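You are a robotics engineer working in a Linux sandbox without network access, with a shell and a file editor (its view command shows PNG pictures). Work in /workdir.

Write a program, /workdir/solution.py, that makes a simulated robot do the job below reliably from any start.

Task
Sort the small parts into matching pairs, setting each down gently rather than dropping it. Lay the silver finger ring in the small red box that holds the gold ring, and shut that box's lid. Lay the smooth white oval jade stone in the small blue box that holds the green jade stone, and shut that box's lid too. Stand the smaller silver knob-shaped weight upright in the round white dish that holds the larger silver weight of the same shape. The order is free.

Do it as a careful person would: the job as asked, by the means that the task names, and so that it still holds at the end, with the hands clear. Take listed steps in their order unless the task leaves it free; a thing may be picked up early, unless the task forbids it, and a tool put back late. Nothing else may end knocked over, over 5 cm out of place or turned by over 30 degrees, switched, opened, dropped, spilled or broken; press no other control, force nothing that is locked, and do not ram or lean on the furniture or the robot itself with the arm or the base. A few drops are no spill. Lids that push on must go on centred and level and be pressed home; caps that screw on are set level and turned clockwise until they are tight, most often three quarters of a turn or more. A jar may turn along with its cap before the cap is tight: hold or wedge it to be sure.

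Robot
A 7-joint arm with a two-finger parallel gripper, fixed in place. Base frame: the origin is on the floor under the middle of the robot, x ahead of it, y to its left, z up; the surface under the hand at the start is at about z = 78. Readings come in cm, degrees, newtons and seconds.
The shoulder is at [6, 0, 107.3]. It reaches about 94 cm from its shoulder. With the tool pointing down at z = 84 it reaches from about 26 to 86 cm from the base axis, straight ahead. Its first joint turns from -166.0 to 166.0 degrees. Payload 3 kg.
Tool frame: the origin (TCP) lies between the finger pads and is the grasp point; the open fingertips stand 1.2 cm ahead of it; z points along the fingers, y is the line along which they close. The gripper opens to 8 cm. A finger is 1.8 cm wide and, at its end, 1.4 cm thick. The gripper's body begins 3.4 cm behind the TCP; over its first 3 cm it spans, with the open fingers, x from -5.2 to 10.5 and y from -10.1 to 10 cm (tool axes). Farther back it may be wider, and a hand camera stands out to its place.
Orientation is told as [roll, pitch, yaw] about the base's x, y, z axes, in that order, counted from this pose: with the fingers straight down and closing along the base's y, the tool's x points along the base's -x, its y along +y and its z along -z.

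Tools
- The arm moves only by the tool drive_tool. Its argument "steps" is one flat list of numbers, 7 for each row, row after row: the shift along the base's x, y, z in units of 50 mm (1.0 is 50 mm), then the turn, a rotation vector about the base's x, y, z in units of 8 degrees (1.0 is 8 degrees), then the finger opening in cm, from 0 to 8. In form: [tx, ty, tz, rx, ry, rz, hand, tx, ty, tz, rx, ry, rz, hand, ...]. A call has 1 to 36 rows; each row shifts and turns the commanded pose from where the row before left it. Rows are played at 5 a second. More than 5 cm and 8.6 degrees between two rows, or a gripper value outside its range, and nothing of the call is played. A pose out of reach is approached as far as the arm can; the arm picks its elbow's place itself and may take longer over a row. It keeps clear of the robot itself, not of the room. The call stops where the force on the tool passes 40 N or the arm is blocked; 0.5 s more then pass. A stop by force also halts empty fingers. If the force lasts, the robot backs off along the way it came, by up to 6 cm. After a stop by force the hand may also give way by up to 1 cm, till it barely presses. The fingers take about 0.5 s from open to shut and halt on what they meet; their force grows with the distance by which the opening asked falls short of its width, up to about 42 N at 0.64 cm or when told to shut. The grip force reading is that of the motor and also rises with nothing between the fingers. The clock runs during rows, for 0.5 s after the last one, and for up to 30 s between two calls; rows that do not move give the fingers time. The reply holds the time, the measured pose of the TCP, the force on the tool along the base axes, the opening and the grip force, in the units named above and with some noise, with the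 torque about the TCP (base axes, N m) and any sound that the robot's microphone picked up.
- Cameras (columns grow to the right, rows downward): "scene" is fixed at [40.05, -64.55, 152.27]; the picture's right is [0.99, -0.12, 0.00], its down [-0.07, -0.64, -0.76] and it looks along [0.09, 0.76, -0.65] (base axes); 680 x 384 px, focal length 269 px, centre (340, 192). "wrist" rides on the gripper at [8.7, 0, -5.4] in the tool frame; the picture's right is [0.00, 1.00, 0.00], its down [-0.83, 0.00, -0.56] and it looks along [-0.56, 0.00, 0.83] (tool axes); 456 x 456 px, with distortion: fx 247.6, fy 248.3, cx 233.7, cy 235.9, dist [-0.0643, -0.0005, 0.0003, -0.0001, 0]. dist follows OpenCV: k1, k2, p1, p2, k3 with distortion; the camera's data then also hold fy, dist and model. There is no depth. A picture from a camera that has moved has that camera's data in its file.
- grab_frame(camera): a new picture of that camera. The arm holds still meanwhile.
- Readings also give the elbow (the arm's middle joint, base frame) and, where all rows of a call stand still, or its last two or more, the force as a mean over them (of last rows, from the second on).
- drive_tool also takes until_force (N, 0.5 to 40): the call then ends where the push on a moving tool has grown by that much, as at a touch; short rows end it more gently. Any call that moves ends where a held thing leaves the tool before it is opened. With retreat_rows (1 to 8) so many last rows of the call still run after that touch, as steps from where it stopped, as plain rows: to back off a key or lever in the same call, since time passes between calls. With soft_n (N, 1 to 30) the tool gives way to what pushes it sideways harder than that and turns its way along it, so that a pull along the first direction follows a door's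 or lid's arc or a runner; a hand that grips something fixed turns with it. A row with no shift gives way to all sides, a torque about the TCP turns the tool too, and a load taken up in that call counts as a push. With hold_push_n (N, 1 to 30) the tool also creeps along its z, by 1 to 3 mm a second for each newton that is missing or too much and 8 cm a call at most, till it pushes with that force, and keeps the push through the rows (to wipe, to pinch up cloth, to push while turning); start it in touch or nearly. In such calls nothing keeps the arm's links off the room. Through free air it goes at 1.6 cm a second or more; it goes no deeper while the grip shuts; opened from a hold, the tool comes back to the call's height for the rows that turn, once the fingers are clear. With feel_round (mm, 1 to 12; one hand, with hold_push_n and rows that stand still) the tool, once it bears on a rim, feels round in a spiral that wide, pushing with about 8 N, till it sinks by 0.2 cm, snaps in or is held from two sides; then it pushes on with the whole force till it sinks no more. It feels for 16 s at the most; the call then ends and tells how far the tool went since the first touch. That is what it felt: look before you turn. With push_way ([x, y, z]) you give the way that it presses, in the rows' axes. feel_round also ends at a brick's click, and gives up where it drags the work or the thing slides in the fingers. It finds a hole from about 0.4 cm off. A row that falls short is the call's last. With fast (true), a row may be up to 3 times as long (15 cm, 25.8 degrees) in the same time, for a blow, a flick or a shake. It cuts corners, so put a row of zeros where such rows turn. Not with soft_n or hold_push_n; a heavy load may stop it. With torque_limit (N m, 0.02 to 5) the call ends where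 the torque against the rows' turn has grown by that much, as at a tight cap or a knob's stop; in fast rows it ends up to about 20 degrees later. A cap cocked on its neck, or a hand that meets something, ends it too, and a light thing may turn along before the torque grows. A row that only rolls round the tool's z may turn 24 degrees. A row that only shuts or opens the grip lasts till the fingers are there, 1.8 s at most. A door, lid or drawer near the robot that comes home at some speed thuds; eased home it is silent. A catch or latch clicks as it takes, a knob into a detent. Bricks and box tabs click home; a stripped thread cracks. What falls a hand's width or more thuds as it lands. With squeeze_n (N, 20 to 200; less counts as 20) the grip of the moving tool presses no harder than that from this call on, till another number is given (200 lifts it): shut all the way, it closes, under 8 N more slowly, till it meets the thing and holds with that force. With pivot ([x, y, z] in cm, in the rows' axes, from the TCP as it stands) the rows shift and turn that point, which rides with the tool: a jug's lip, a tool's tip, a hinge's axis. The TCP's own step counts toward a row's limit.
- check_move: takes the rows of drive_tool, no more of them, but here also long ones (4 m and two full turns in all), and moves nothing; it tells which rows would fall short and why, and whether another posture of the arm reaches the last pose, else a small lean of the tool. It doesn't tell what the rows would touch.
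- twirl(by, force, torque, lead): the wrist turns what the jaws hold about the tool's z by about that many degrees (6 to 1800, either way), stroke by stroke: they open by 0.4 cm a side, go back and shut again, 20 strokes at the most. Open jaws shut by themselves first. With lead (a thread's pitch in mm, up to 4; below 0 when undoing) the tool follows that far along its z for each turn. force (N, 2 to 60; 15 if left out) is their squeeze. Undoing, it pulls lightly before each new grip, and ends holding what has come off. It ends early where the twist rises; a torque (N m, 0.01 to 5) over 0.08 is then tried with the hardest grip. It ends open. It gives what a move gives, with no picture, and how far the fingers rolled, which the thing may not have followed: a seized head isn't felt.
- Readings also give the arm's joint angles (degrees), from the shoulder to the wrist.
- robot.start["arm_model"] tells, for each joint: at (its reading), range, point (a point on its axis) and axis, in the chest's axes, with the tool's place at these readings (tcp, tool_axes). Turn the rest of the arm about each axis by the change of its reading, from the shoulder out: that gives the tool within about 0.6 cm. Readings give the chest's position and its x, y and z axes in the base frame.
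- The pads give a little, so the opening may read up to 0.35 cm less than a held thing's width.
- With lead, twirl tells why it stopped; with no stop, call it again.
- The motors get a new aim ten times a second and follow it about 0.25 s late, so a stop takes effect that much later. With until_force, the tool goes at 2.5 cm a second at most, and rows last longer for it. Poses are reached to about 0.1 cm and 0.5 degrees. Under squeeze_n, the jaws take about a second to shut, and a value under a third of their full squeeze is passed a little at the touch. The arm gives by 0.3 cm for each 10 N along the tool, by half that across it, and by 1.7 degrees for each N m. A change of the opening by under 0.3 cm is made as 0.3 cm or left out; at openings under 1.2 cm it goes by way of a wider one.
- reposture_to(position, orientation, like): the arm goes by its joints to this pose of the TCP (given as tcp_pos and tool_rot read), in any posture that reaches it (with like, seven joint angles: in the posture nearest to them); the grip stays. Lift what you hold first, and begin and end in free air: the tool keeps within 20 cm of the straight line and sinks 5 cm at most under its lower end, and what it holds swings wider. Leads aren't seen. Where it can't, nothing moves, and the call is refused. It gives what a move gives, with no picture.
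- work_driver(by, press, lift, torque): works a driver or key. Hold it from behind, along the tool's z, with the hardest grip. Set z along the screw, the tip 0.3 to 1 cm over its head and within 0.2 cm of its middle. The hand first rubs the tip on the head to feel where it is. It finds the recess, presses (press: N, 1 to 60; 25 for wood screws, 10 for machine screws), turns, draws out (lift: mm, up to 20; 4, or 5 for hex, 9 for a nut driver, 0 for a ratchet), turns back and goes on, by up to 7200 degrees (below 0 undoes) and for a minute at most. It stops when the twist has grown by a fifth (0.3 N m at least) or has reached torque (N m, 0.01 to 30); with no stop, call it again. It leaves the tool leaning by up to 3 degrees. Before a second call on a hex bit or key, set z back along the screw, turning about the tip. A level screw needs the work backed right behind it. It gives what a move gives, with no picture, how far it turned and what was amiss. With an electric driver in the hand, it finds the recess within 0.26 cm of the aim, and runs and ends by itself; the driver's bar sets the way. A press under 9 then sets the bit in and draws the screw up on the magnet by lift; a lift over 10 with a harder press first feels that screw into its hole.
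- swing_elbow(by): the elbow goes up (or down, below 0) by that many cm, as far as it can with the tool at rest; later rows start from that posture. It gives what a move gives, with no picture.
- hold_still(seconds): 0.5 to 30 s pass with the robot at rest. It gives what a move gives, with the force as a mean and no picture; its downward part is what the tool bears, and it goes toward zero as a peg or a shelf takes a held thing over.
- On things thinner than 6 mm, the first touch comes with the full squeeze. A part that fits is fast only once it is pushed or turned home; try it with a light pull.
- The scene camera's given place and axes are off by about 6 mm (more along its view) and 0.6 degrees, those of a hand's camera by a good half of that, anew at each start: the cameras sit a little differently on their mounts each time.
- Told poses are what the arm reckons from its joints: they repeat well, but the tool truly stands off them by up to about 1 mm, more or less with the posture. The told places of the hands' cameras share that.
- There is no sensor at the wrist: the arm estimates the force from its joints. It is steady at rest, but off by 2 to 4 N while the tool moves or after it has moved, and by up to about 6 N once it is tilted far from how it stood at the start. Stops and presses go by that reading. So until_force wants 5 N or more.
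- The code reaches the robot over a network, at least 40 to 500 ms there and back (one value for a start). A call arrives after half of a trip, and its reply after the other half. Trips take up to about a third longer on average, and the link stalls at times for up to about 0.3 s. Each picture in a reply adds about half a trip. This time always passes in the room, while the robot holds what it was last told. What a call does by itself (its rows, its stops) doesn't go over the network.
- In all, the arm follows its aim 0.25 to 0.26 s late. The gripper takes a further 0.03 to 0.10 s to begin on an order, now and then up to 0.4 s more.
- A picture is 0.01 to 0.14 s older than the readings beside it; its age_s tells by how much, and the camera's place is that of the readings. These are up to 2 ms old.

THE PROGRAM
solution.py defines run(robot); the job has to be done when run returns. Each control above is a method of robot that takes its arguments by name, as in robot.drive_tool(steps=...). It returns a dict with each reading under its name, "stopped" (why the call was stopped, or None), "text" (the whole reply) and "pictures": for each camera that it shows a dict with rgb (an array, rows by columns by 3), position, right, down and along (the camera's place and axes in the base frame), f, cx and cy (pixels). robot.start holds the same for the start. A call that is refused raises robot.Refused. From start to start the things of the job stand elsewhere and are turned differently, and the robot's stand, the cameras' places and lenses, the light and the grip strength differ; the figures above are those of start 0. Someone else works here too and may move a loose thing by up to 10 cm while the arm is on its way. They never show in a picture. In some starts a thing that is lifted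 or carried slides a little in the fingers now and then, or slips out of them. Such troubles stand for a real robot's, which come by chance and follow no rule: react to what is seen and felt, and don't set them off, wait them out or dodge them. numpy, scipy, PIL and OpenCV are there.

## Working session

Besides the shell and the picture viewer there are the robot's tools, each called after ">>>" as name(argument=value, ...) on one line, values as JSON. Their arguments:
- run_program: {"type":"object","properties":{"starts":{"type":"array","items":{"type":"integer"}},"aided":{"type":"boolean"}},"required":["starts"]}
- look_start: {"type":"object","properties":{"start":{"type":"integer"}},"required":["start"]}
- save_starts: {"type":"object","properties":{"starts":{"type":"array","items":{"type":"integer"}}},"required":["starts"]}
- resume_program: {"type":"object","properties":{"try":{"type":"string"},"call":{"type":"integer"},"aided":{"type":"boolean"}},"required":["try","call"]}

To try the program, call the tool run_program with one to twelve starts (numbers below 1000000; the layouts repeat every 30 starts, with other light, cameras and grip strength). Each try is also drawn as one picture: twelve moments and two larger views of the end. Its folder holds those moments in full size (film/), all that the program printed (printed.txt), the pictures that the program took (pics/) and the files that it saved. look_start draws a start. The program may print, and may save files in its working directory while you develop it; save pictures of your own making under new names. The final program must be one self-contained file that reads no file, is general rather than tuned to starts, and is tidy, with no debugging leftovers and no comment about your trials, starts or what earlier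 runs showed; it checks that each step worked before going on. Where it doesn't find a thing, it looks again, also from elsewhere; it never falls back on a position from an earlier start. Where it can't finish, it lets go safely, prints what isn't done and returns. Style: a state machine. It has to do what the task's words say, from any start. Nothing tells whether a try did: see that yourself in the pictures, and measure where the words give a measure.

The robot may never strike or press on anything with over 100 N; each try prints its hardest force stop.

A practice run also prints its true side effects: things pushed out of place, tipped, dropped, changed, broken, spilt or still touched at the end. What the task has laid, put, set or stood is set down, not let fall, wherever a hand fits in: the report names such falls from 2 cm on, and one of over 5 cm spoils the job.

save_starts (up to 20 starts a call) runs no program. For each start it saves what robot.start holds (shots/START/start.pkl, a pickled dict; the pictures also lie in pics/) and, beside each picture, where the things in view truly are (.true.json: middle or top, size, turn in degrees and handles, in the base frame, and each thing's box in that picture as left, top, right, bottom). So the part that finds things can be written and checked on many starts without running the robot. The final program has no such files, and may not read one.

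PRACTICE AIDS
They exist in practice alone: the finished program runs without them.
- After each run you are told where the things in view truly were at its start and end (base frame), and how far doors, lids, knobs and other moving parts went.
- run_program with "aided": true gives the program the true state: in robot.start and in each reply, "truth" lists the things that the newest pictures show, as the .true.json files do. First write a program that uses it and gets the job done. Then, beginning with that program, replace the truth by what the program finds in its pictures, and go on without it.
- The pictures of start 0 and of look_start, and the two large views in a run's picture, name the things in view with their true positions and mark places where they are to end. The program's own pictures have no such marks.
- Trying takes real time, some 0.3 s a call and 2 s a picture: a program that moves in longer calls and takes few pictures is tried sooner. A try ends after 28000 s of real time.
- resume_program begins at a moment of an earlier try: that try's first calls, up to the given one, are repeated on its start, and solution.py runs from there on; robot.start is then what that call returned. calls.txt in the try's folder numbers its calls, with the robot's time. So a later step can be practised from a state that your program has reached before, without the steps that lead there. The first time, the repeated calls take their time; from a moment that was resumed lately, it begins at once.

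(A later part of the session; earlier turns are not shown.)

```bash
cd /workdir && cat src/c_vision.py src/d_arm.py
```

```text
# ---------------------------------------------------------------- vision

CAMERA_SEAT = np.array([8.66, 0.0, -5.41])
CAMERA_AXES = np.array([[0, 1, 0], [-0.827, 0, -0.562], [-0.562, 0, 0.827]]).T
OPEN_PADS = np.array([[0.12, -4.45, 0.16], [0.12, 4.45, 0.16]])   # middles of the pads with the jaws wide open
TINT_BANDS = np.array([0.05, 0.12, 0.2, 0.3])                     # either side of an outline, in radii


class View:
    """A wrist picture. `mount` is the shared correction (shift, rotation vector) of the camera's seat."""

    def __init__(self, picture, opening, mount, load=None):
        self.rgb, self.mount = picture["rgb"], mount
        self.told_origin = np.array(picture["position"], float)
        axes = np.array([picture["right"], picture["down"], picture["along"]], float).T
        self.told_axes = Rotation.from_matrix(axes).as_matrix()
        self.focal = np.array([picture["f"], picture.get("fy", picture["f"])])
        self.centre = np.array([picture["cx"], picture["cy"]])
        self.distortion = np.array(picture.get("dist", [0.0] * 5), float)
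        self.apply_mount()
        self.clear = self._beside_hand(opening, load)
        self.smooth = cv2.GaussianBlur(self.rgb.astype(np.float32), (0, 0), 0.9)
        self.smooth /= np.percentile(self.smooth[self.clear], 70, axis=0)
        self.layers = {}

    def apply_mount(self):
        self.origin = self.told_origin + self.told_axes @ self.mount[:3]
        self.axes = self.told_axes @ Rotation.from_rotvec(self.mount[3:]).as_matrix()

    def _beside_hand(self, opening, load):
        """Mask of the pixels that the hand does not cover."""
        covered = np.zeros(self.rgb.shape[:2], np.uint8)
        tip = block((-1.2, 1.2), (-0.3, 1.9), (-0.9, 1.7), COARSE)
        root = block((-1.4, 1.6), (-0.3, 3.2), (-3.4, -3.4), COARSE)
        finger = np.vstack([tip, root]) + [0, opening / 2, 0]
        for solid in [finger, finger * [1, -1, 1]] + ([] if load is None else [1.2 * load]):
            corners = self.project_hand(solid, self.mount).astype(np.int32)
            cv2.fillConvexPoly(covered, cv2.convexHull(corners), 1)
        covered[int(0.91 * len(covered)):] = 1
        return covered == 0

    def _pixels(self, local):
        flat = local[..., :2] / np.maximum(local[..., 2:], 1e-3)
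        r2 = np.minimum((flat ** 2).sum(-1, keepdims=True), 3.5)
        k1, k2 = self.distortion[:2]
        return (flat * (1 + r2 * (k1 + r2 * k2)) * self.focal + self.centre)

    def project(self, points):
        return self._pixels((points - self.origin) @ self.axes).astype(np.float32)

    def project_hand(self, points, mount):
        """Pixels of points given in the tool frame."""
        return self._pixels(((points - CAMERA_SEAT) @ CAMERA_AXES - mount[:3])
                            @ Rotation.from_rotvec(mount[3:]).as_matrix())

    def sights(self, pixels):
        """Unit rays through the pixels, in the camera's axes."""
        matrix = np.array([[self.focal[0], 0, self.centre[0]], [0, self.focal[1], self.centre[1]], [0, 0, 1]])
        flat = cv2.undistortPointsIter(np.asarray(pixels, float).reshape(-1, 1, 2), matrix, self.distortion,
                                       None, None, (cv2.TERM_CRITERIA_COUNT, 20, 0)).reshape(-1, 2)
        rays = np.column_stack([flat, np.ones(len(flat))])
        return rays / np.linalg.norm(rays, axis=1, keepdims=True)

    def paint(self, name):
        if name not in self.layers:
            tones = np.log(self.smooth + 0.05).transpose(2, 0, 1)
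            self.layers[name] = np.where(self.clear, PAINTS[name](*tones), np.nan).astype(np.float32)
        return self.layers[name]

    def edges(self, blur):
        """Per pixel (cos, sin) of twice the gradient's angle, of length near 1 on the crest of an edge."""
        blur = round(blur)
        if blur not in self.layers:
            gx, gy = (cv2.Sobel(self.smooth, cv2.CV_32F, dx, 1 - dx) / 8 for dx in (1, 0))
            xx, yy, xy = (gx * gx).mean(2), (gy * gy).mean(2), (gx * gy).mean(2)
            slope = np.sqrt(xx + yy) + 1e-6
            crest = cv2.dilate(slope, np.ones((3, 3))) * cv2.dilate(slope, np.ones((13, 13)))
            faint = 0.02 * (self.smooth.mean(2) + 0.15)
            layer = np.dstack([xx - yy, 2 * xy]) / (slope * np.sqrt(crest + faint ** 2))[..., None]
            if blur:
                layer = cv2.GaussianBlur(layer, (0, 0), blur) * np.float32(np.hypot(1, blur / 2))
            layer[~self.clear] = np.nan
            self.layers[blur] = layer
        return self.layers[blur]

    def shows(self, point, radius=0.0):
        """Whether the level disc round the point is in the picture and clear of the hand."""
        marks = point + radius * np.vstack([np.zeros(3), heading(np.arange(0, 360, 45))])
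        return bool(np.isfinite(sample(self.paint("any"), self.project(marks[None]))).all())


def sample(layer, pixels):
    """The layer's values at a table of pixels; NaN outside the picture."""
    return cv2.remap(layer, pixels.astype(np.float32), None, cv2.INTER_LINEAR, borderValue=(np.nan,) * 3)


def pad_pixels(views):
    """Middles of the two black finger pads, which stay sharp in the mean of many pictures."""
    grey, middles = np.mean([view.smooth.mean(2) for view in views], axis=0), []
    for u, v in views[0].project_hand(OPEN_PADS, np.zeros(6)).astype(int):
        patch = grey[v - 50:v + 50, u - 50:u + 50]
        dark = patch < 0.55 * np.percentile(patch, 10) + 0.45 * np.percentile(patch, 65)
        dark = cv2.morphologyEx(dark.astype(np.uint8), cv2.MORPH_OPEN, np.ones((5, 5)))
        _, labels, _, centroids = cv2.connectedComponentsWithStats(dark)
        middles.append(centroids[np.bincount(labels[40:60, 40:60].ravel(), minlength=2)[1:].argmax() + 1] + [u - 50, v - 50])
    return np.array(middles)


def feature_pairs(views):
    """For features seen in two pictures: the pictures' indices (n, 2) and the rays to them (n, 2, 3)."""
    sift, features, pairs, rays = cv2.SIFT_create(contrastThreshold=0.015), {}, [], []
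    for index, view in enumerate(views):
        grey = np.clip(170 * view.smooth.mean(2), 0, 255).astype(np.uint8)
        keys, codes = sift.detectAndCompute(grey, cv2.erode(view.clear.astype(np.uint8), np.ones((15, 15))))
        if len(keys) > 2:
            features[index] = view.sights([np.subtract(key.pt, 0.25) for key in keys]), codes
    for i, j in itertools.combinations(features, 2):
        if 3 < np.linalg.norm(views[i].origin - views[j].origin) < 45:
            for best, second in cv2.BFMatcher().knnMatch(features[i][1], features[j][1], k=2):
                if best.distance < 0.75 * second.distance:
                    pairs.append((i, j))
                    rays.append((features[i][0][best.queryIdx], features[j][0][best.trainIdx]))
    return np.reshape(pairs, (-1, 2)).astype(int), np.reshape(rays, (-1, 2, 3))


def calibrate(views, mount):
    """Corrects `mount` so that the pads show where they are and the rays to each feature meet."""
    pads, (pairs, rays) = pad_pixels(views), feature_pairs(views)
    axes = np.array([view.told_axes for view in views])[pairs]
    origins = np.array([view.told_origin for view in views])[pairs]
    doubt = np.array([0.3, 0.3, 0.4, 0.006, 0.006, 0.006])

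    def residuals(guess, scale):
        world = np.einsum("nkij,nkj->nki", axes, rays @ Rotation.from_rotvec(guess[3:]).as_matrix().T)
        ends = origins + axes @ guess[:3]
        normals = np.cross((ends[:, 1] - ends[:, 0])[:, None], world)
        miss = views[0].focal[0] * (normals[:, 0] * world[:, 1]).sum(1) / np.linalg.norm(normals, axis=(1, 2))
        return np.concatenate([0.3 * miss / np.hypot(1, miss / scale), guess / doubt,
                               4 * (views[0].project_hand(OPEN_PADS, guess) - pads).ravel()])

    for scale in (3.0, 1.0):
        mount[:] = least_squares(residuals, mount, x_scale=doubt, args=(scale,)).x
    for view in views:
        view.apply_mount()


def alignment(view, pixels, along, blur):
    """From -1 to 1: whether edges at the pixels run in the directions `along`."""
    twice = 2 * np.arctan2(along[..., 1], along[..., 0])
    found = sample(view.edges(blur), pixels)
    return -found[..., 0] * np.cos(twice) - found[..., 1] * np.sin(twice)


def rim_marks(pixels):
    """The pixels' convex hull, evenly spread points on it and its direction at these."""
    hull = cv2.convexHull(pixels)[:, 0]
    loop = np.vstack([hull, hull[:1]])
    length = np.concatenate([[0], np.cumsum(np.linalg.norm(np.diff(loop, axis=0), axis=1))])
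    marks = (np.arange(32)[:, None] + [0.3, 0.7]) / 32 * length[-1]
    ends = np.stack([np.interp(marks, length, loop[:, 0]), np.interp(marks, length, loop[:, 1])], -1)
    return hull, ends.mean(1), ends[:, 1] - ends[:, 0]


def outline_scores(shape, view, pose, shifts, blur):
    """How well the picture shows the shape's outline and paints at `pose` moved by each of `shifts`."""
    middle = pose[:3] + shape.level * UP
    offsets = (view.project(middle + shifts) - view.project(middle))[:, None]
    blur *= view.focal[0] / np.linalg.norm(middle - view.origin)

    def around(paint, points, centre, *scales):
        return sample(view.paint(paint), np.vstack([centre + scale * (points - centre) for scale in scales]) + offsets)

    hulls, edges, paints = [], [], []
    for solid, paint, scale in shape.solids:
        hull, points, along = rim_marks(view.project(placed(solid, pose)))
        free = [all(cv2.pointPolygonTest(other, tuple(point), True) < -0.5 for other in hulls) for point in points]
        hulls.append(hull)
        if any(free):
            edges.append(alignment(view, points[free] + offsets, along[free], blur))
            inside = around(paint or shape.ground, points[free], points.mean(0), scale)
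            paints.append(np.nan_to_num(inside, nan=0.85).mean(1))
    edges = np.hstack(edges)
    outline = np.nansum(edges, axis=1) / np.where(np.isfinite(edges), 1.0, 0.3).sum(1)
    points = rim_marks(np.vstack(hulls))[1]
    if shape.tint:
        inner, outer = (around("tint", points, points.mean(0), *(1 + side * TINT_BANDS)) for side in (-1, 1))
        greener = np.nan_to_num(inner - outer).reshape(len(shifts), len(TINT_BANDS), -1).mean(1)
        outline = np.tanh(greener / shape.tint).mean(1) * (0.45 + 0.9 * outline)
    ground = np.nan_to_num(around(shape.ground, points, points.mean(0), 1.35), nan=0.7).mean(1)
    return outline * (0.15 + 0.85 * np.min(paints, axis=0)) * (0.1 + 0.9 * ground ** 2)


def fit(shape, views, pose, slack, yaw_slack=180, taken=None):
    """The best (score, pose) of the shape within about `slack` of `pose`, and off the place that is `taken`."""
    step = min(max(0.12 * shape.radius, slack / 12), 0.5)
    yaw_step = 15 if shape.period else 0
    half = min(yaw_slack, shape.period / 2)
    sideways, turns, score = span(-slack, slack, step), span(-half, half, 15), 0.0
    for _ in range(5):
        shifts = lattice(sideways, sideways, [0])
        scores = np.array([np.mean([outline_scores(shape, view, pose + [0, 0, 0, angle], shifts, 0.6 * step)
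                                    for view in views], axis=0) for angle in turns])
        if taken is not None:
            scores[:, spacing(pose[:3] + shifts, taken) < 2 * shape.radius] = -1
        i, j = np.unravel_index(np.argmax(scores), scores.shape)
        pose, score = pose + [*shifts[j], turns[i]], scores[i, j]
        step, yaw_step = step / 2, yaw_step / 2
        sideways, turns = step * np.arange(-3, 4), np.unique(yaw_step * np.arange(-1, 2))
    return score, pose


def blots(shape, view, foot, allowed, most):
    """Up to `most` places where the picture shows a round outline, or a patch of paint, of the shape's size."""
    cell = min(shape.radius / 4, 0.4)
    ticks = np.arange(-28, 28, cell)
    below = view.origin + 10 * view.axes[:, 2] * [1, 1, 0]
    grid = lattice(below[0] + ticks, below[1] + ticks, [foot + shape.level]).reshape(len(ticks), -1, 3)
    ways = heading(np.arange(0, 360, 18))
    if shape.paint:
        patch = np.nan_to_num(sample(view.paint(shape.paint), view.project(grid)))
        strength = cv2.GaussianBlur(patch, (0, 0), 0.6 * shape.radius / cell)
    else:
        middles, strength = view.project(grid), 0.0
        per_cm = [view.project(grid + axis) - middles for axis in np.eye(3)[:2]]
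        for x, y, _ in ways:
            rim = view.project(grid + shape.radius * np.array([x, y, 0]))
            strength += np.nan_to_num(alignment(view, rim, x * per_cm[1] - y * per_cm[0], 2)) / len(ways)
    peaks = (strength == maximum_filter(strength, int(2 * shape.radius / cell))) & (strength > 0.15)
    spots = grid[peaks][np.argsort(-strength[peaks])] - shape.level * UP
    return list(spots[allowed(spots)][:most])


def search(shape, views, foot, allowed, most=14):
    """All fits of the shape at the blots in the pictures, as (score, pose), the best first."""
    tried, finds = [], []
    for spot in (spot for view in views for spot in blots(shape, view, foot, allowed, most)):
        seeing = sorted((view for view in views if view.shows(spot + shape.level * UP, min(shape.radius, 1.5))),
                        key=lambda view: spacing(view.origin, spot))
        if seeing and all(spacing(spot, other) > 0.6 * shape.radius for other in tried):
            tried.append(spot)
            finds.append(fit(shape, seeing[:3], np.append(spot, 0), shape.radius if shape.paint else 0.8 * shape.radius))
    return sorted(finds, key=lambda find: -find[0])


# ---------------------------------------------------------------- the arm

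SQUEEZE = 20
UPPER_ARM, FOREARM, FOREARM_KINK, WRIST_OFFSET, FLANGE = 32.66, 39.28, np.radians(12.1), 8.8, 20.7


def posture(poses):
    """At the tool poses, with the elbow up: the wrist's distance from the shoulder, and its twist off mid-range."""
    poses = np.atleast_2d(poses)
    lean, ahead = np.radians(poses[:, 4:]), heading(poses[:, 3])
    along, front = ahead * np.sin(lean) - UP * np.cos(lean), ahead * np.cos(lean) + UP * np.sin(lean)
    side = np.cross(front, along)
    wrist = flange = poses[:, :3] - FLANGE * along - SHOULDER
    for _ in range(3):
        reach = np.linalg.norm(wrist, axis=1, keepdims=True)
        bend = np.arccos(np.clip((reach ** 2 + FOREARM ** 2 - UPPER_ARM ** 2) / (2 * FOREARM * reach), -1, 1))
        slope = bend + FOREARM_KINK - np.arcsin(wrist[:, 2:] / reach)
        forearm = heading(azimuth(wrist + SHOULDER)) * np.cos(slope) - UP * np.sin(slope)
        twist = np.arctan2(-(forearm * side).sum(1), (forearm * front).sum(1))[:, None]
        wrist = flange - WRIST_OFFSET * (front * np.cos(twist) - side * np.sin(twist))
    return np.linalg.norm(wrist, axis=1), wrapped(np.degrees(twist[:, 0]), poses[:, 3] - azimuth(poses)) - 45


def strain(poses):
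    """Cost of the arm's posture at the tool poses; infinite where it cannot take them."""
    reach, twist = np.abs(posture(poses))
    swing = 20 * ramp(reach, 68, 62)           # a bent arm gains twist by swinging its elbow
    possible = (reach < 71.5) & (twist < 162 + swing) & (spacing(poses, SHOULDER) > 25)
    return np.where(possible, 1.5 * np.maximum(reach - 70.4, 0) + 0.08 * np.maximum(twist - 150, 0), np.inf)


def tool_pose(position, yaw, lean=0.0):
    """A tool pose with the yaw counted the way the wrist can turn to it."""
    twist = posture([*position[:3], yaw, lean])[1][0]
    return np.array([*position[:3], yaw + wrapped(twist) - twist, lean])


def raised(pose, height):
    return np.array([*pose[:2], height, *pose[3:]])


def between(a, b, shift, angle):
    """The poses after a on the way to b, at most `shift` and `angle` apart."""
    count = max(1, np.linalg.norm((b - a)[:3]) / shift, np.linalg.norm((b - a)[3:]) / angle)
    return np.linspace(a, b, int(np.ceil(count)) + 1)[1:]


class Arm:
    def __init__(self, robot):
        self.robot, self.reading = robot, robot.start
        self.mount = np.zeros(6)
        self.opening = 8.0          # as last commanded
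        self.load = None            # points of the held part in the tool frame
        self.clicks = 0
        self._adopt_reading()

    def _adopt_reading(self):
        """Takes the measured pose as the one that the next rows start from."""
        position = self.reading["tcp_pos"]
        self.axes = turn("xyz", self.reading["tool_rot"]) @ tool_axes(0, 0)
        yaw = np.degrees(np.arctan2(-self.axes[0, 1], self.axes[1, 1]))
        yaw = wrapped(yaw, azimuth(position) - self.reading["joint angles"][6])
        self.pose = np.array([*position, yaw, np.degrees(np.arcsin(self.axes[:, 2] @ heading(yaw)))])

    @property
    def width(self):
        return self.reading["gripper_width"]

    def _call(self, control, **arguments):
        try:
            self.reading = control(**arguments)
        except self.robot.Refused as refusal:
            raise Setback(f"the robot refused: {refusal}") from refusal
        self.clicks += "click" in self.reading["text"]

    def _play(self, poses, **options):
        """Drives through the poses; False if the robot stopped before the last."""
        for first in range(0, len(poses), 36):
            rows, position, axes = [], self.pose[:3], self.axes
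            for pose in poses[first:first + 36]:
                spin = Rotation.from_matrix(tool_axes(*pose[3:]) @ axes.T).as_rotvec(degrees=True)
                rows += [*(pose[:3] - position) / 5, *spin / 8, self.opening]
                position, axes = pose[:3], tool_axes(*pose[3:])
            self._call(self.robot.drive_tool, steps=[float(value) for value in rows], squeeze_n=SQUEEZE, **options)
            self._adopt_reading()
            if self.reading["stopped"] or np.linalg.norm(position - self.pose[:3]) > 0.6:
                return False
            self.pose += 0.6 * (pose - self.pose)       # each move ends a little off at random
            self.axes = tool_axes(*self.pose[3:])
        return True

    def _through(self, goals, pace, angle=7.0):
        ends = [self.pose, *goals]
        return np.vstack([between(a, b, pace, angle) for a, b in zip(ends, ends[1:])])

    def move(self, *goals, pace=3.0):
        """Moves through the goals, `pace` cm a row."""
        if not self._play(self._through(goals, pace)):
            raise Setback(self.reading["stopped"] or "the arm fell short of its goal")

    def feel(self, *goals, force=6, pace=0.3):
        """Moves through the goals until the tool meets something; True if it did."""
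        return not self._play(self._through(goals, pace), until_force=force)

    def rise(self, height):
        """Goes straight up, after a touch too."""
        if self.pose[2] < height - 2:
            self._play(self._through([raised(self.pose, self.pose[2] + 2)], 0.7))
            if np.linalg.norm(self.pose[:3] - self.reading["tcp_pos"]) > 0.2:
                self._adopt_reading()
        if self.pose[2] < height:
            self.move(raised(self.pose, height), pace=2.0)

    def grip(self, opening):
        if opening != self.opening:
            self.opening = float(np.clip(opening, 0, 8))
            self._play([self.pose] * 2)

    def reposture(self, goal):
        """Goes to a nearby goal in free air: by the joints, which keeps the elbow up, or else straight."""
        like = np.array(self.reading["joint angles"])
        like[::2] = azimuth(goal), 0, 0, azimuth(goal) - goal[3]
        try:
            self._call(self.robot.reposture_to, position=goal[:3].tolist(), like=like.tolist(),
                       orientation=[0.0, -float(goal[4]), float(wrapped(goal[3]))])
            self._adopt_reading()
        except Setback:
            self.move(goal)

    def cruise(self, *goals):
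        """Makes a long move in legs, undoing the sideways drift of the elbow, which would shorten the reach."""
        for goal in self._through(goals, 22, 90):
            self.move(goal, pace=3.0 if self.load is None else 2.0)
            if abs(self.reading["joint angles"][2]) > 22 and abs(posture(goal)[1][0]) < 145:
                self._call(self.robot.swing_elbow, by=15)

    def look(self):
        picture = self.robot.grab_frame(camera="wrist")["pictures"]["wrist"]
        return View(picture, self.width, self.mount, self.load)
```

```bash
cd /workdir && cat src/e_scene.py src/f_plan.py
```

```text
# ---------------------------------------------------------------- the scene

NEAR = 16       # a thing that has been moved is searched for this far around


def bench_edge(views):
    """The bench's front edge as a pose: its point nearest to the shoulder, x along it and y into the bench."""
    distances, along = np.arange(15, 65, 0.5), np.arange(-45, 46, 3.0)
    line = lattice(along, distances, [0]).reshape(len(along), -1, 3)
    foot, best = np.array([*SHOULDER[:2], TABLE]), (-np.inf, None)
    shades = [np.where(view.clear, np.log(view.smooth.mean(2) + 0.05), np.nan) for view in views]
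    for yaw in np.arange(-180, 180):
        points = placed(line, [*foot, yaw])
        shade = np.vstack([sample(layer, view.project(points)) for view, layer in zip(views, shades)])
        rises = np.nansum(np.tanh(shade[:, 2:] - shade[:, :-2]), axis=0)
        if rises.max() > best[0]:
            best = rises.max(), np.array([*foot + distances[rises.argmax() + 1] * heading(yaw + 90), yaw])
    return best[1]


def stereo_points(views):
    """Points in space from a row of equally turned pictures, each checked against both its neighbours."""
    matcher = cv2.StereoSGBM_create(0, 192, 5, P1=200, P2=1600, disp12MaxDiff=1, uniquenessRatio=10,
                                    speckleWindowSize=60, speckleRange=2, mode=cv2.STEREO_SGBM_MODE_HH)
    focal, (rows, columns) = views[0].focal[0], views[0].clear.shape
    right = views[-1].origin - views[0].origin
    right *= np.sign(right @ views[0].axes[:, 0]) / np.linalg.norm(right)
    down = np.cross(views[0].axes[:, 2], right)
    v, u = np.indices((rows, columns))[..., None]
    rays = ((u - columns / 2) * right + (v - rows / 2) * down) / focal + np.cross(right, down)
    pixels = [view.project(view.origin + rays) for view in views]
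    greys = [np.clip(200 * np.sqrt(np.nan_to_num(sample(view.smooth, uv)).mean(2)), 0, 255).astype(np.uint8)
             for view, uv in zip(views, pixels)]

    def nearness(i, j):
        base = (views[j].origin - views[i].origin) @ right
        flip = 1 if base > 0 else -1
        pair = [np.pad(greys[k][:, ::flip], ((0, 0), (192, 0))) for k in (i, j)]
        return matcher.compute(*pair)[:, 192:][:, ::flip] / 16 / abs(base)

    points = [np.empty((0, 3))]
    for i in range(1, len(views) - 1):
        a, b = nearness(i, i - 1), nearness(i, i + 1)
        textured = cv2.blur(np.abs(cv2.Sobel(greys[i], cv2.CV_32F, 1, 0)), (3, 3)) > 20
        good = (a > 2) & (np.abs(a - b) < 0.2) & textured & np.isfinite(sample(views[i].paint("any"), pixels[i]))
        points.append(views[i].origin + rays[good] * (2 * focal / (a + b)[good])[:, None])
    return np.vstack(points)


def black_points(views, edge):
    """Points of the large bodies on the bench that are black from everywhere, and so too dark for stereo."""
    size = 161, 40, 19
    points = placed(lattice(*map(np.arange, size)) + [-80, 0, 4], edge).reshape(size[0], -1, 3)
    black = np.array([sample(view.paint("black"), view.project(points)) for view in views])
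    bodies, _ = label((((black > 0.5).sum(0) >= 2) & ~(black < 0.5).any(0)).reshape(size))
    solid = np.isin(bodies, [body for body in np.unique(bodies[..., 0]) if body and (bodies == body).sum() > 150])
    core = cv2.erode(solid.any(2).astype(np.uint8), disk(4)) > 0
    solid[core] = True
    return points.reshape(*size, 3)[solid]


def disk(radius):
    size = 2 * round(radius) + 1
    return cv2.getStructuringElement(cv2.MORPH_ELLIPSE, (size, size))


@dataclass(eq=False)
class Pairing:
    """One part of the job: `part` goes into `holder`, beside its `mate`."""
    part: Thing
    holder: Thing
    mate: Thing
    has_lid: bool = True
    inside: bool = False
    shut: bool = False
    setbacks: int = 0

    @property
    def done(self):
        return self.inside and (self.shut or not self.has_lid)


class Scene:
    """What is known of the bench."""

    def __init__(self):
        def box(name, paint):
            return Thing(name, [box_shape(paint, angle) for angle in (LID_OPEN, 0, 80, 55, 25)])

        self.pairings = [
            Pairing(Thing("white jade", [jade_shape((3.2, 1.9, 1.1), "white", 0.02)]),
                    box("blue box", "blue"), Thing("green jade", [jade_shape((3.0, 2.2, 1.0), "green", 0.15)])),
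            Pairing(Thing("silver ring", [ring_shape("silver", "sapphire")]),
                    box("red box", "red"), Thing("gold ring", [ring_shape("gold", "green")])),
            Pairing(Thing("small weight", [weight_shape(1.0)]),
                    Thing("white dish", [dish_shape()]), Thing("large weight", [weight_shape(1.24)]), has_lid=False)]
        self.holders = [pairing.holder for pairing in self.pairings]
        self.parts = [pairing.part for pairing in self.pairings]
        self.tray = Thing("tray", [tray_shape()])
        self.things = self.holders + self.parts + [pairing.mate for pairing in self.pairings] + [self.tray]
        self.edge = None
        self.fixtures = np.empty((0, 3))
        self.shadows = np.empty((0, 3))      # space beside black bodies that may or may not be taken

    def on_bench(self, points):
        """Points in the frame of the bench's edge."""
        return (np.asarray(points)[..., :3] - self.edge[:3]) @ turn("z", self.edge[3])

    def points(self):
        return np.vstack([self.fixtures] + [thing.points() for thing in self.things if thing.pose is not None])

    def note_fixtures(self, views):
        """Keeps everything tall that is not one of the holders."""
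        def foreign(points):
            keep = (points[:, 2] > TABLE + 2) & (self.on_bench(points)[:, 1] > 0) & (spacing(points, SHOULDER) < 110)
            for holder in self.holders:
                if holder.pose is not None:
                    keep &= cKDTree(holder.points()).query(points, distance_upper_bound=3)[0] > 2.5
            return points[keep]

        self.shadows = foreign(black_points(views, self.edge))
        self.fixtures = np.vstack([foreign(stereo_points(views)), self.shadows[self.shadows[:, 2] > TABLE + 17]])
        self.fixtures[self.fixtures[:, 2] > TABLE + 17, 2] = TABLE + 50     # their tops were out of sight

    def ground(self, point):
        """Height of what a part at the point lies on."""
        tray = self.tray.pose
        on_tray = tray is not None and (np.abs((point[:3] - tray[:3]) @ turn("z", tray[3]))[:2] < TRAY_HALF).all()
        return TABLE + FLOOR * on_tray

    def _may_lie(self, thing, spots):
        fine = (self.on_bench(spots)[:, 1] > -1) & (spacing(spots, SHOULDER) < 93)
        for other in self.holders + self.parts:
            if other is not thing and other.pose is not None:
                fine &= spacing(spots, other.pose) > other.shape.radius
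        return fine

    def sightings(self, thing, views, shapes, near=None):
        """Where the thing seems to be, anywhere or close to a point: (merit, pose, shape), the best first."""
        def allowed(spots):
            return self._may_lie(thing, spots) & (True if near is None else spacing(spots, near) < NEAR)

        finds = [(score / shape.least, pose, shape) for shape in shapes
                 for score, pose in search(shape, views, TABLE + 0.2 * (thing in self.parts), allowed)]
        return sorted((find for find in finds if allowed(find[1][None])[0]), key=lambda find: -find[0])

    def _accept(self, thing, finds):
        merit, pose, shape = max(finds, key=lambda find: find[0], default=(0, None, None))
        if merit >= 1:
            thing.pose, thing.shape = pose, shape
        return merit >= 1

    def find(self, thing, views, near=None, shapes=None):
        """Searches the pictures for the thing, as it last looked unless `shapes` are given."""
        if not self._accept(thing, self.sightings(thing, views, shapes or [thing.shape or thing.shapes[0]], near)):
            return False
        if thing.shape.tint:
            self.find_tray(thing, views)
        if thing in self.parts:
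            thing.pose[2] = self.ground(thing.pose)
            self.refit(thing, views)
        return True

    def refit(self, thing, views, shapes=None):
        """Fits the thing anew about where it was; less proof is asked for where it has stayed in place."""
        fits = [(*fit(shape, views, thing.pose, 1.2, 30), shape) for shape in shapes or [thing.shape]]
        return self._accept(thing, [(score / shape.least * (1.5 if spacing(pose, thing.pose) < 0.4 else 1), pose, shape)
                                    for score, pose, shape in fits])

    def still_there(self, thing, view):
        score, pose = fit(thing.shape, [view], thing.pose, 1.0, 0)
        return score > 0.6 * thing.shape.least and spacing(pose, thing.pose) < 0.75

    def find_tray(self, stone, views):
        """Searches for a tray under the stone."""
        shape, middle = self.tray.shapes[0], np.array([*stone.pose[:2], TABLE, self.edge[3]])
        starts = placed(lattice(span(-9, 9, 3), span(-3, 3, 3), [0]), middle)
        fits = [fit(shape, views, np.append(start, middle[3]), 1.5, 0) for start in starts]
        self._accept(self.tray, [(score / shape.least, pose, shape) for score, pose in fits])

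    def find_inside(self, thing, holder, view, taken=None):
        """Searches the holder's floor for the thing."""
        shape = thing.shapes[0]
        shape = replace(shape, ground=holder.shape.paint or "any", least=0.18, tint=shape.tint * (thing not in self.parts))
        score, pose = fit(shape, [view], holder.pose + [0, 0, FLOOR, 0], 2.3, taken=taken)
        return self._accept(thing, [(score / shape.least, pose, shape)])


# ---------------------------------------------------------------- planning

# Clearances that are tried, and what it costs to go without each.
FINGER_MARGINS, FINGER_COSTS = np.array([0.1, 0.2, 0.3, 0.5, 0.8]), np.array([np.inf, 3, 1.5, 0.7, 0.3])
BODY_MARGINS, BODY_COSTS = np.array([0.6, 1.2, 1.8, 2.8, 5.2]), np.array([np.inf, 3, 2, 1.2, 0.5])
BODY_HEADROOM = np.array([0.35, 0.7, 1.1, 1.5, 1.5])
CRUISE = TABLE + 15          # the tool's height on its way, clear of the open lids
CLOSE_LOOK = 5.0             # the last picture is taken this far above a goal
TIP_GAP = 0.08               # between the fingertips and the ground in a grasp
LEANS = (0, 5, 10, 15, 20, 25, -10, -15, -20, -25, -30, -35, -40)


class Relief:
    """Height maps of a cloud of points, one for each margin by which it is grown sideways."""

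    def __init__(self, points, cell, margins):
        self.cell, self.corner = cell, points[:, :2].min(0) - margins[-1] - 1
        cells = np.round((points[:, :2] - self.corner) / cell).astype(int)
        top = np.full(cells.max(0) + int((margins[-1] + 1) / cell), TABLE, np.float32)
        np.maximum.at(top, tuple(cells.T), points[:, 2].astype(np.float32))
        self.maps = np.stack([cv2.dilate(top, disk(margin / cell)) for margin in margins], -1)

    def lowest(self, underside, positions, yaw):
        """Per position and margin, the lowest tool height at which `underside` stays above the map."""
        spots = np.asarray(positions)[:, None, :2] + (underside @ turn("z", yaw).T)[:, :2]
        cells = np.clip(np.round((spots - self.corner) / self.cell).astype(int), 0, np.array(self.maps.shape[:2]) - 1)
        return (self.maps[cells[..., 0], cells[..., 1]] - underside[:, 2:].astype(np.float32)).max(1)


def underside(points, lean, cell):
    """The lowest of the tool-frame points in each cell of the ground, with the tool at yaw 0."""
    points = points @ tool_axes(0, lean).T
    cells = np.floor(points[:, :2] / cell).astype(int) @ [1, 1000]
    order = np.lexsort((points[:, 2] - 0.01 * np.abs(points[:, :2]).sum(1), cells))
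    return points[order[np.unique(cells[order], return_index=True)[1]]]


@functools.lru_cache(maxsize=None)
def body_underside(lean):
    return underside(HAND_BODY, lean, 1.0)


@functools.lru_cache(maxsize=None)
def finger_underside(lean, opening):
    return underside(np.vstack(fingers(opening, 0.15)), lean, 0.25)


def tip_depth(lean):
    """How far the fingertips' lowest edge lies below the TCP."""
    return 1.2 * np.cos(np.radians(lean)) + 0.9 * abs(np.sin(np.radians(lean)))


def pad_span(lean, bite):
    """The pads' level cross-section `bite` above their lowest edge: how far its middle lies ahead of the TCP, its length."""
    sin, cos = abs(np.sin(np.radians(lean))), np.cos(np.radians(lean))
    length = min(bite / max(sin, 0.01), 1.8) / cos
    return np.sign(lean) * (1.2 * sin - 0.9 * cos - bite * sin / cos + length / 2), length


@dataclass(order=True)
class Plan:
    cost: float
    pose: np.ndarray = field(compare=False)
    opening: float = field(compare=False, default=0.0)


class Planner:
    """Chooses tool poses and routes in the scene as it stands, for a tool that is now at `start`."""

    def __init__(self, scene, start):
        points, shadows = (np.vstack([cloud, [*start[:2], TABLE]]) for cloud in (scene.points(), scene.shadows))
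        self.start = start
        self.fine, self.coarse = Relief(points, 0.1, FINGER_MARGINS), Relief(points, 0.3, BODY_MARGINS)
        self.shadows = Relief(shadows, 0.5, [1.0])

    def hand_cost(self, poses):
        """Cost of the posture and of the hand's body being close to things, for equally turned poses."""
        body = body_underside(round(poses[0, 4]))
        tight = poses[:, 2:3] < self.coarse.lowest(body, poses, poses[0, 3]) + BODY_HEADROOM
        doubtful = poses[:, 2] < self.shadows.lowest(body, poses, poses[0, 3])[:, 0]
        effort = 0.003 * abs(poses[0, 3] - self.start[3]) + 0.05 * abs(poses[0, 4])
        return strain(poses) + np.where(tight, BODY_COSTS, 0).sum(1) + 2.5 * doubtful + effort

    def finger_cost(self, poses, opening):
        lowest = self.fine.lowest(finger_underside(round(poses[0, 4]), round(opening, 1)), poses, poses[0, 3])
        return np.where(poses[:, 2:3] < lowest, FINGER_COSTS, 0).sum(1)

    def grasp(self, part, lean, grip):
        """The best way to take the part at this lean and with this one of its grips."""
        best, shape, (level, tips, grip_cost) = Plan(np.inf, None), part.shape, grip
        middle, length = pad_span(lean, level - tips - TIP_GAP)
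        offsets = lattice(np.array([0, -0.15, 0.15]) * length, [0, -0.15, 0.15], [0])
        hold_cost = grip_cost + 2 * max(1.5 - length, 0) + np.abs(offsets) @ [3 / length, 2, 0]
        offsets += [-middle, 0, tips + TIP_GAP + tip_depth(lean)]
        for angle, awkwardness in shape.grip_turns:
            poses = np.tile(tool_pose(part.pose, part.pose[3] + angle, lean), (len(offsets), 1))
            poses[:, :3] = placed(offsets, poses[0])
            costs = awkwardness + hold_cost + self.hand_cost(poses)
            width = 2 * np.abs(shape.surface @ heading(angle + 90)).max()
            for spare in (0.5, 0.7, 1.1, 1.8) if costs.min() < best.cost else ():
                total = costs + self.finger_cost(poses, width + spare)
                best = min(best, Plan(total.min(), poses[total.argmin()], round(width + spare, 1)))
        return best

    def release(self, holder, load, lean, level):
        """The best pose for letting go of `load` in the holder; `level` asks that it stands on the floor."""
        best, width = Plan(np.inf, None), np.ptp(load[:, 1])
        part, hand = underside(load, lean, 0.25), finger_underside(lean, round(width + 0.45, 1))
        resting = holder.pose[2] + FLOOR - part[:, 2].min()
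        ticks = np.arange(-2.4, 2.41, 0.15)
        spots = placed(lattice(ticks, ticks, [0]), holder.pose)
        for angle in np.arange(0, 360, 7.5):
            poses = np.tile(tool_pose(raised(holder.pose, resting), holder.pose[3] + angle, lean), (len(spots), 1))
            poses[:, :2] = spots[:, :2] - (part.mean(0) @ turn("z", poses[0, 3]).T)[:2]
            if self.hand_cost(poses[::61] + [0, 0, 1.2, 0, 0]).min() >= best.cost:
                continue
            alone = self.fine.lowest(part, poses, poses[0, 3])
            fits = alone[:, 0] < resting + (0.05 if level else 1.0)
            if not fits.any():
                continue
            poses, alone = poses[fits], alone[fits]
            heights = np.maximum(alone, self.fine.lowest(hand, poses, poses[0, 3]))
            drops = heights - resting
            costs = np.append(np.cumsum(FINGER_COSTS[:0:-1])[::-1], 0) + 3 * drops + 2 * (alone[:, :1] - resting)
            costs[drops > (0.05 if level else 1.25)] = np.inf
            poses[:, 2] = heights[np.arange(len(poses)), costs.argmin(1)] + 0.15
            total = costs.min(1) + self.hand_cost(poses) + 0.05 * spacing(poses, holder.pose)
            best = min(best, Plan(total.min(), poses[total.argmin()]))
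        return best

    def lid_push(self, box):
        """The best pose for the shut fingers to start pushing the box's lid from."""
        best = Plan(np.inf, None)
        for angle, lean in itertools.product(range(0, 360, 15), (0, 10, 20, -10, -20)):
            path = lid_path(box, tool_pose(box.pose, box.pose[3] + angle, lean))
            facing = 1 - np.sin(np.radians(angle))
            cost = self.hand_cost(path[:1])[0] + self.finger_cost(path[:1], 0)[0] + strain(path).max() + 0.6 * facing
            best = min(best, Plan(cost + (self.hand_cost(path).max() > 1e9) * 5, path[0]))
        return best

    def vantage(self, point, used):
        """A pose for looking down on the point, with the camera away from the places `used` before."""
        best = Plan(np.inf, None)
        for yaw, lean, offset in itertools.product(range(0, 360, 15), (0, -15, 15), (3, 7, 12, 18)):
            camera = raised(point, CRUISE)[:3] - offset * heading(yaw)
            pose = tool_pose(raised(camera - tool_axes(yaw, lean) @ CAMERA_SEAT, CRUISE), yaw, lean)
            stale = sum(max(0, 9 - spacing(camera, other)) for other in used)
            best = min(best, Plan(self.hand_cost(pose[None])[0] + 0.15 * offset + stale, pose))
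        return best

    def route(self, goal):
        """The poses to go through from the start to the goal, both at about cruising height."""
        start, best = self.start, (np.inf, None)
        middle = (start + goal) / 2
        inward = np.append(heading(azimuth(middle)), [0, 0])
        spots = [start, goal] + [end - pull * inward for end in (start, middle, goal) for pull in (8, 18)]
        routes = [[goal]] + [[np.append(spot[:3], start[3:]), np.append(spot[:3], goal[3:]), goal] for spot in spots]
        for stops in routes:
            ends = [start, *stops]
            poses = np.vstack([between(a, b, 3, 12) for a, b in zip(ends, ends[1:])])
            lowest = np.vstack([self.coarse.lowest(body_underside(5 * round(pose[4] / 5)), [pose], pose[3])
                                for pose in poses])
            tight = np.where(poses[:, 2:3] < lowest + BODY_HEADROOM, np.minimum(BODY_COSTS, 100), 0).sum(1)
            cost = tight.max() + 0.2 * tight.sum() + strain(poses).max() + 0.05 * len(poses)
            best = min(best, (cost, stops), key=lambda option: option[0])
        if best[0] > 100:
            raise Setback("there is no free way")
        return best[1]


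def lid_path(box, tool):
    """Poses, turned like `tool`, that lead the shut fingertips along the arc of the lid's back."""
    corners = block((-0.9, 0.9), (-1.4, 1.4), (1.2, 1.2), COARSE) @ tool_axes(tool[3] - box.pose[3], tool[4]).T
    leading = corners[np.argmin(corners[:, 1] + corners[:, 2])] * [0, 1, 1]
    arc = [turn("x", -angle) @ [0, -6.0, LID_TOP] + HINGE for angle in span(min(box.shape.tilt, 90), 4, 5)]
    behind = turn("x", -box.shape.tilt) @ [0, -8.6, 0.95] + HINGE
    start = [0, behind[1] + 0.9, arc[0][2]] if box.shape.tilt > 75 else arc[0] + UP
    positions = placed(np.array([start, *arc]) - leading, box.pose)
    return np.column_stack([positions, np.tile(tool[3:], (len(positions), 1))])
```

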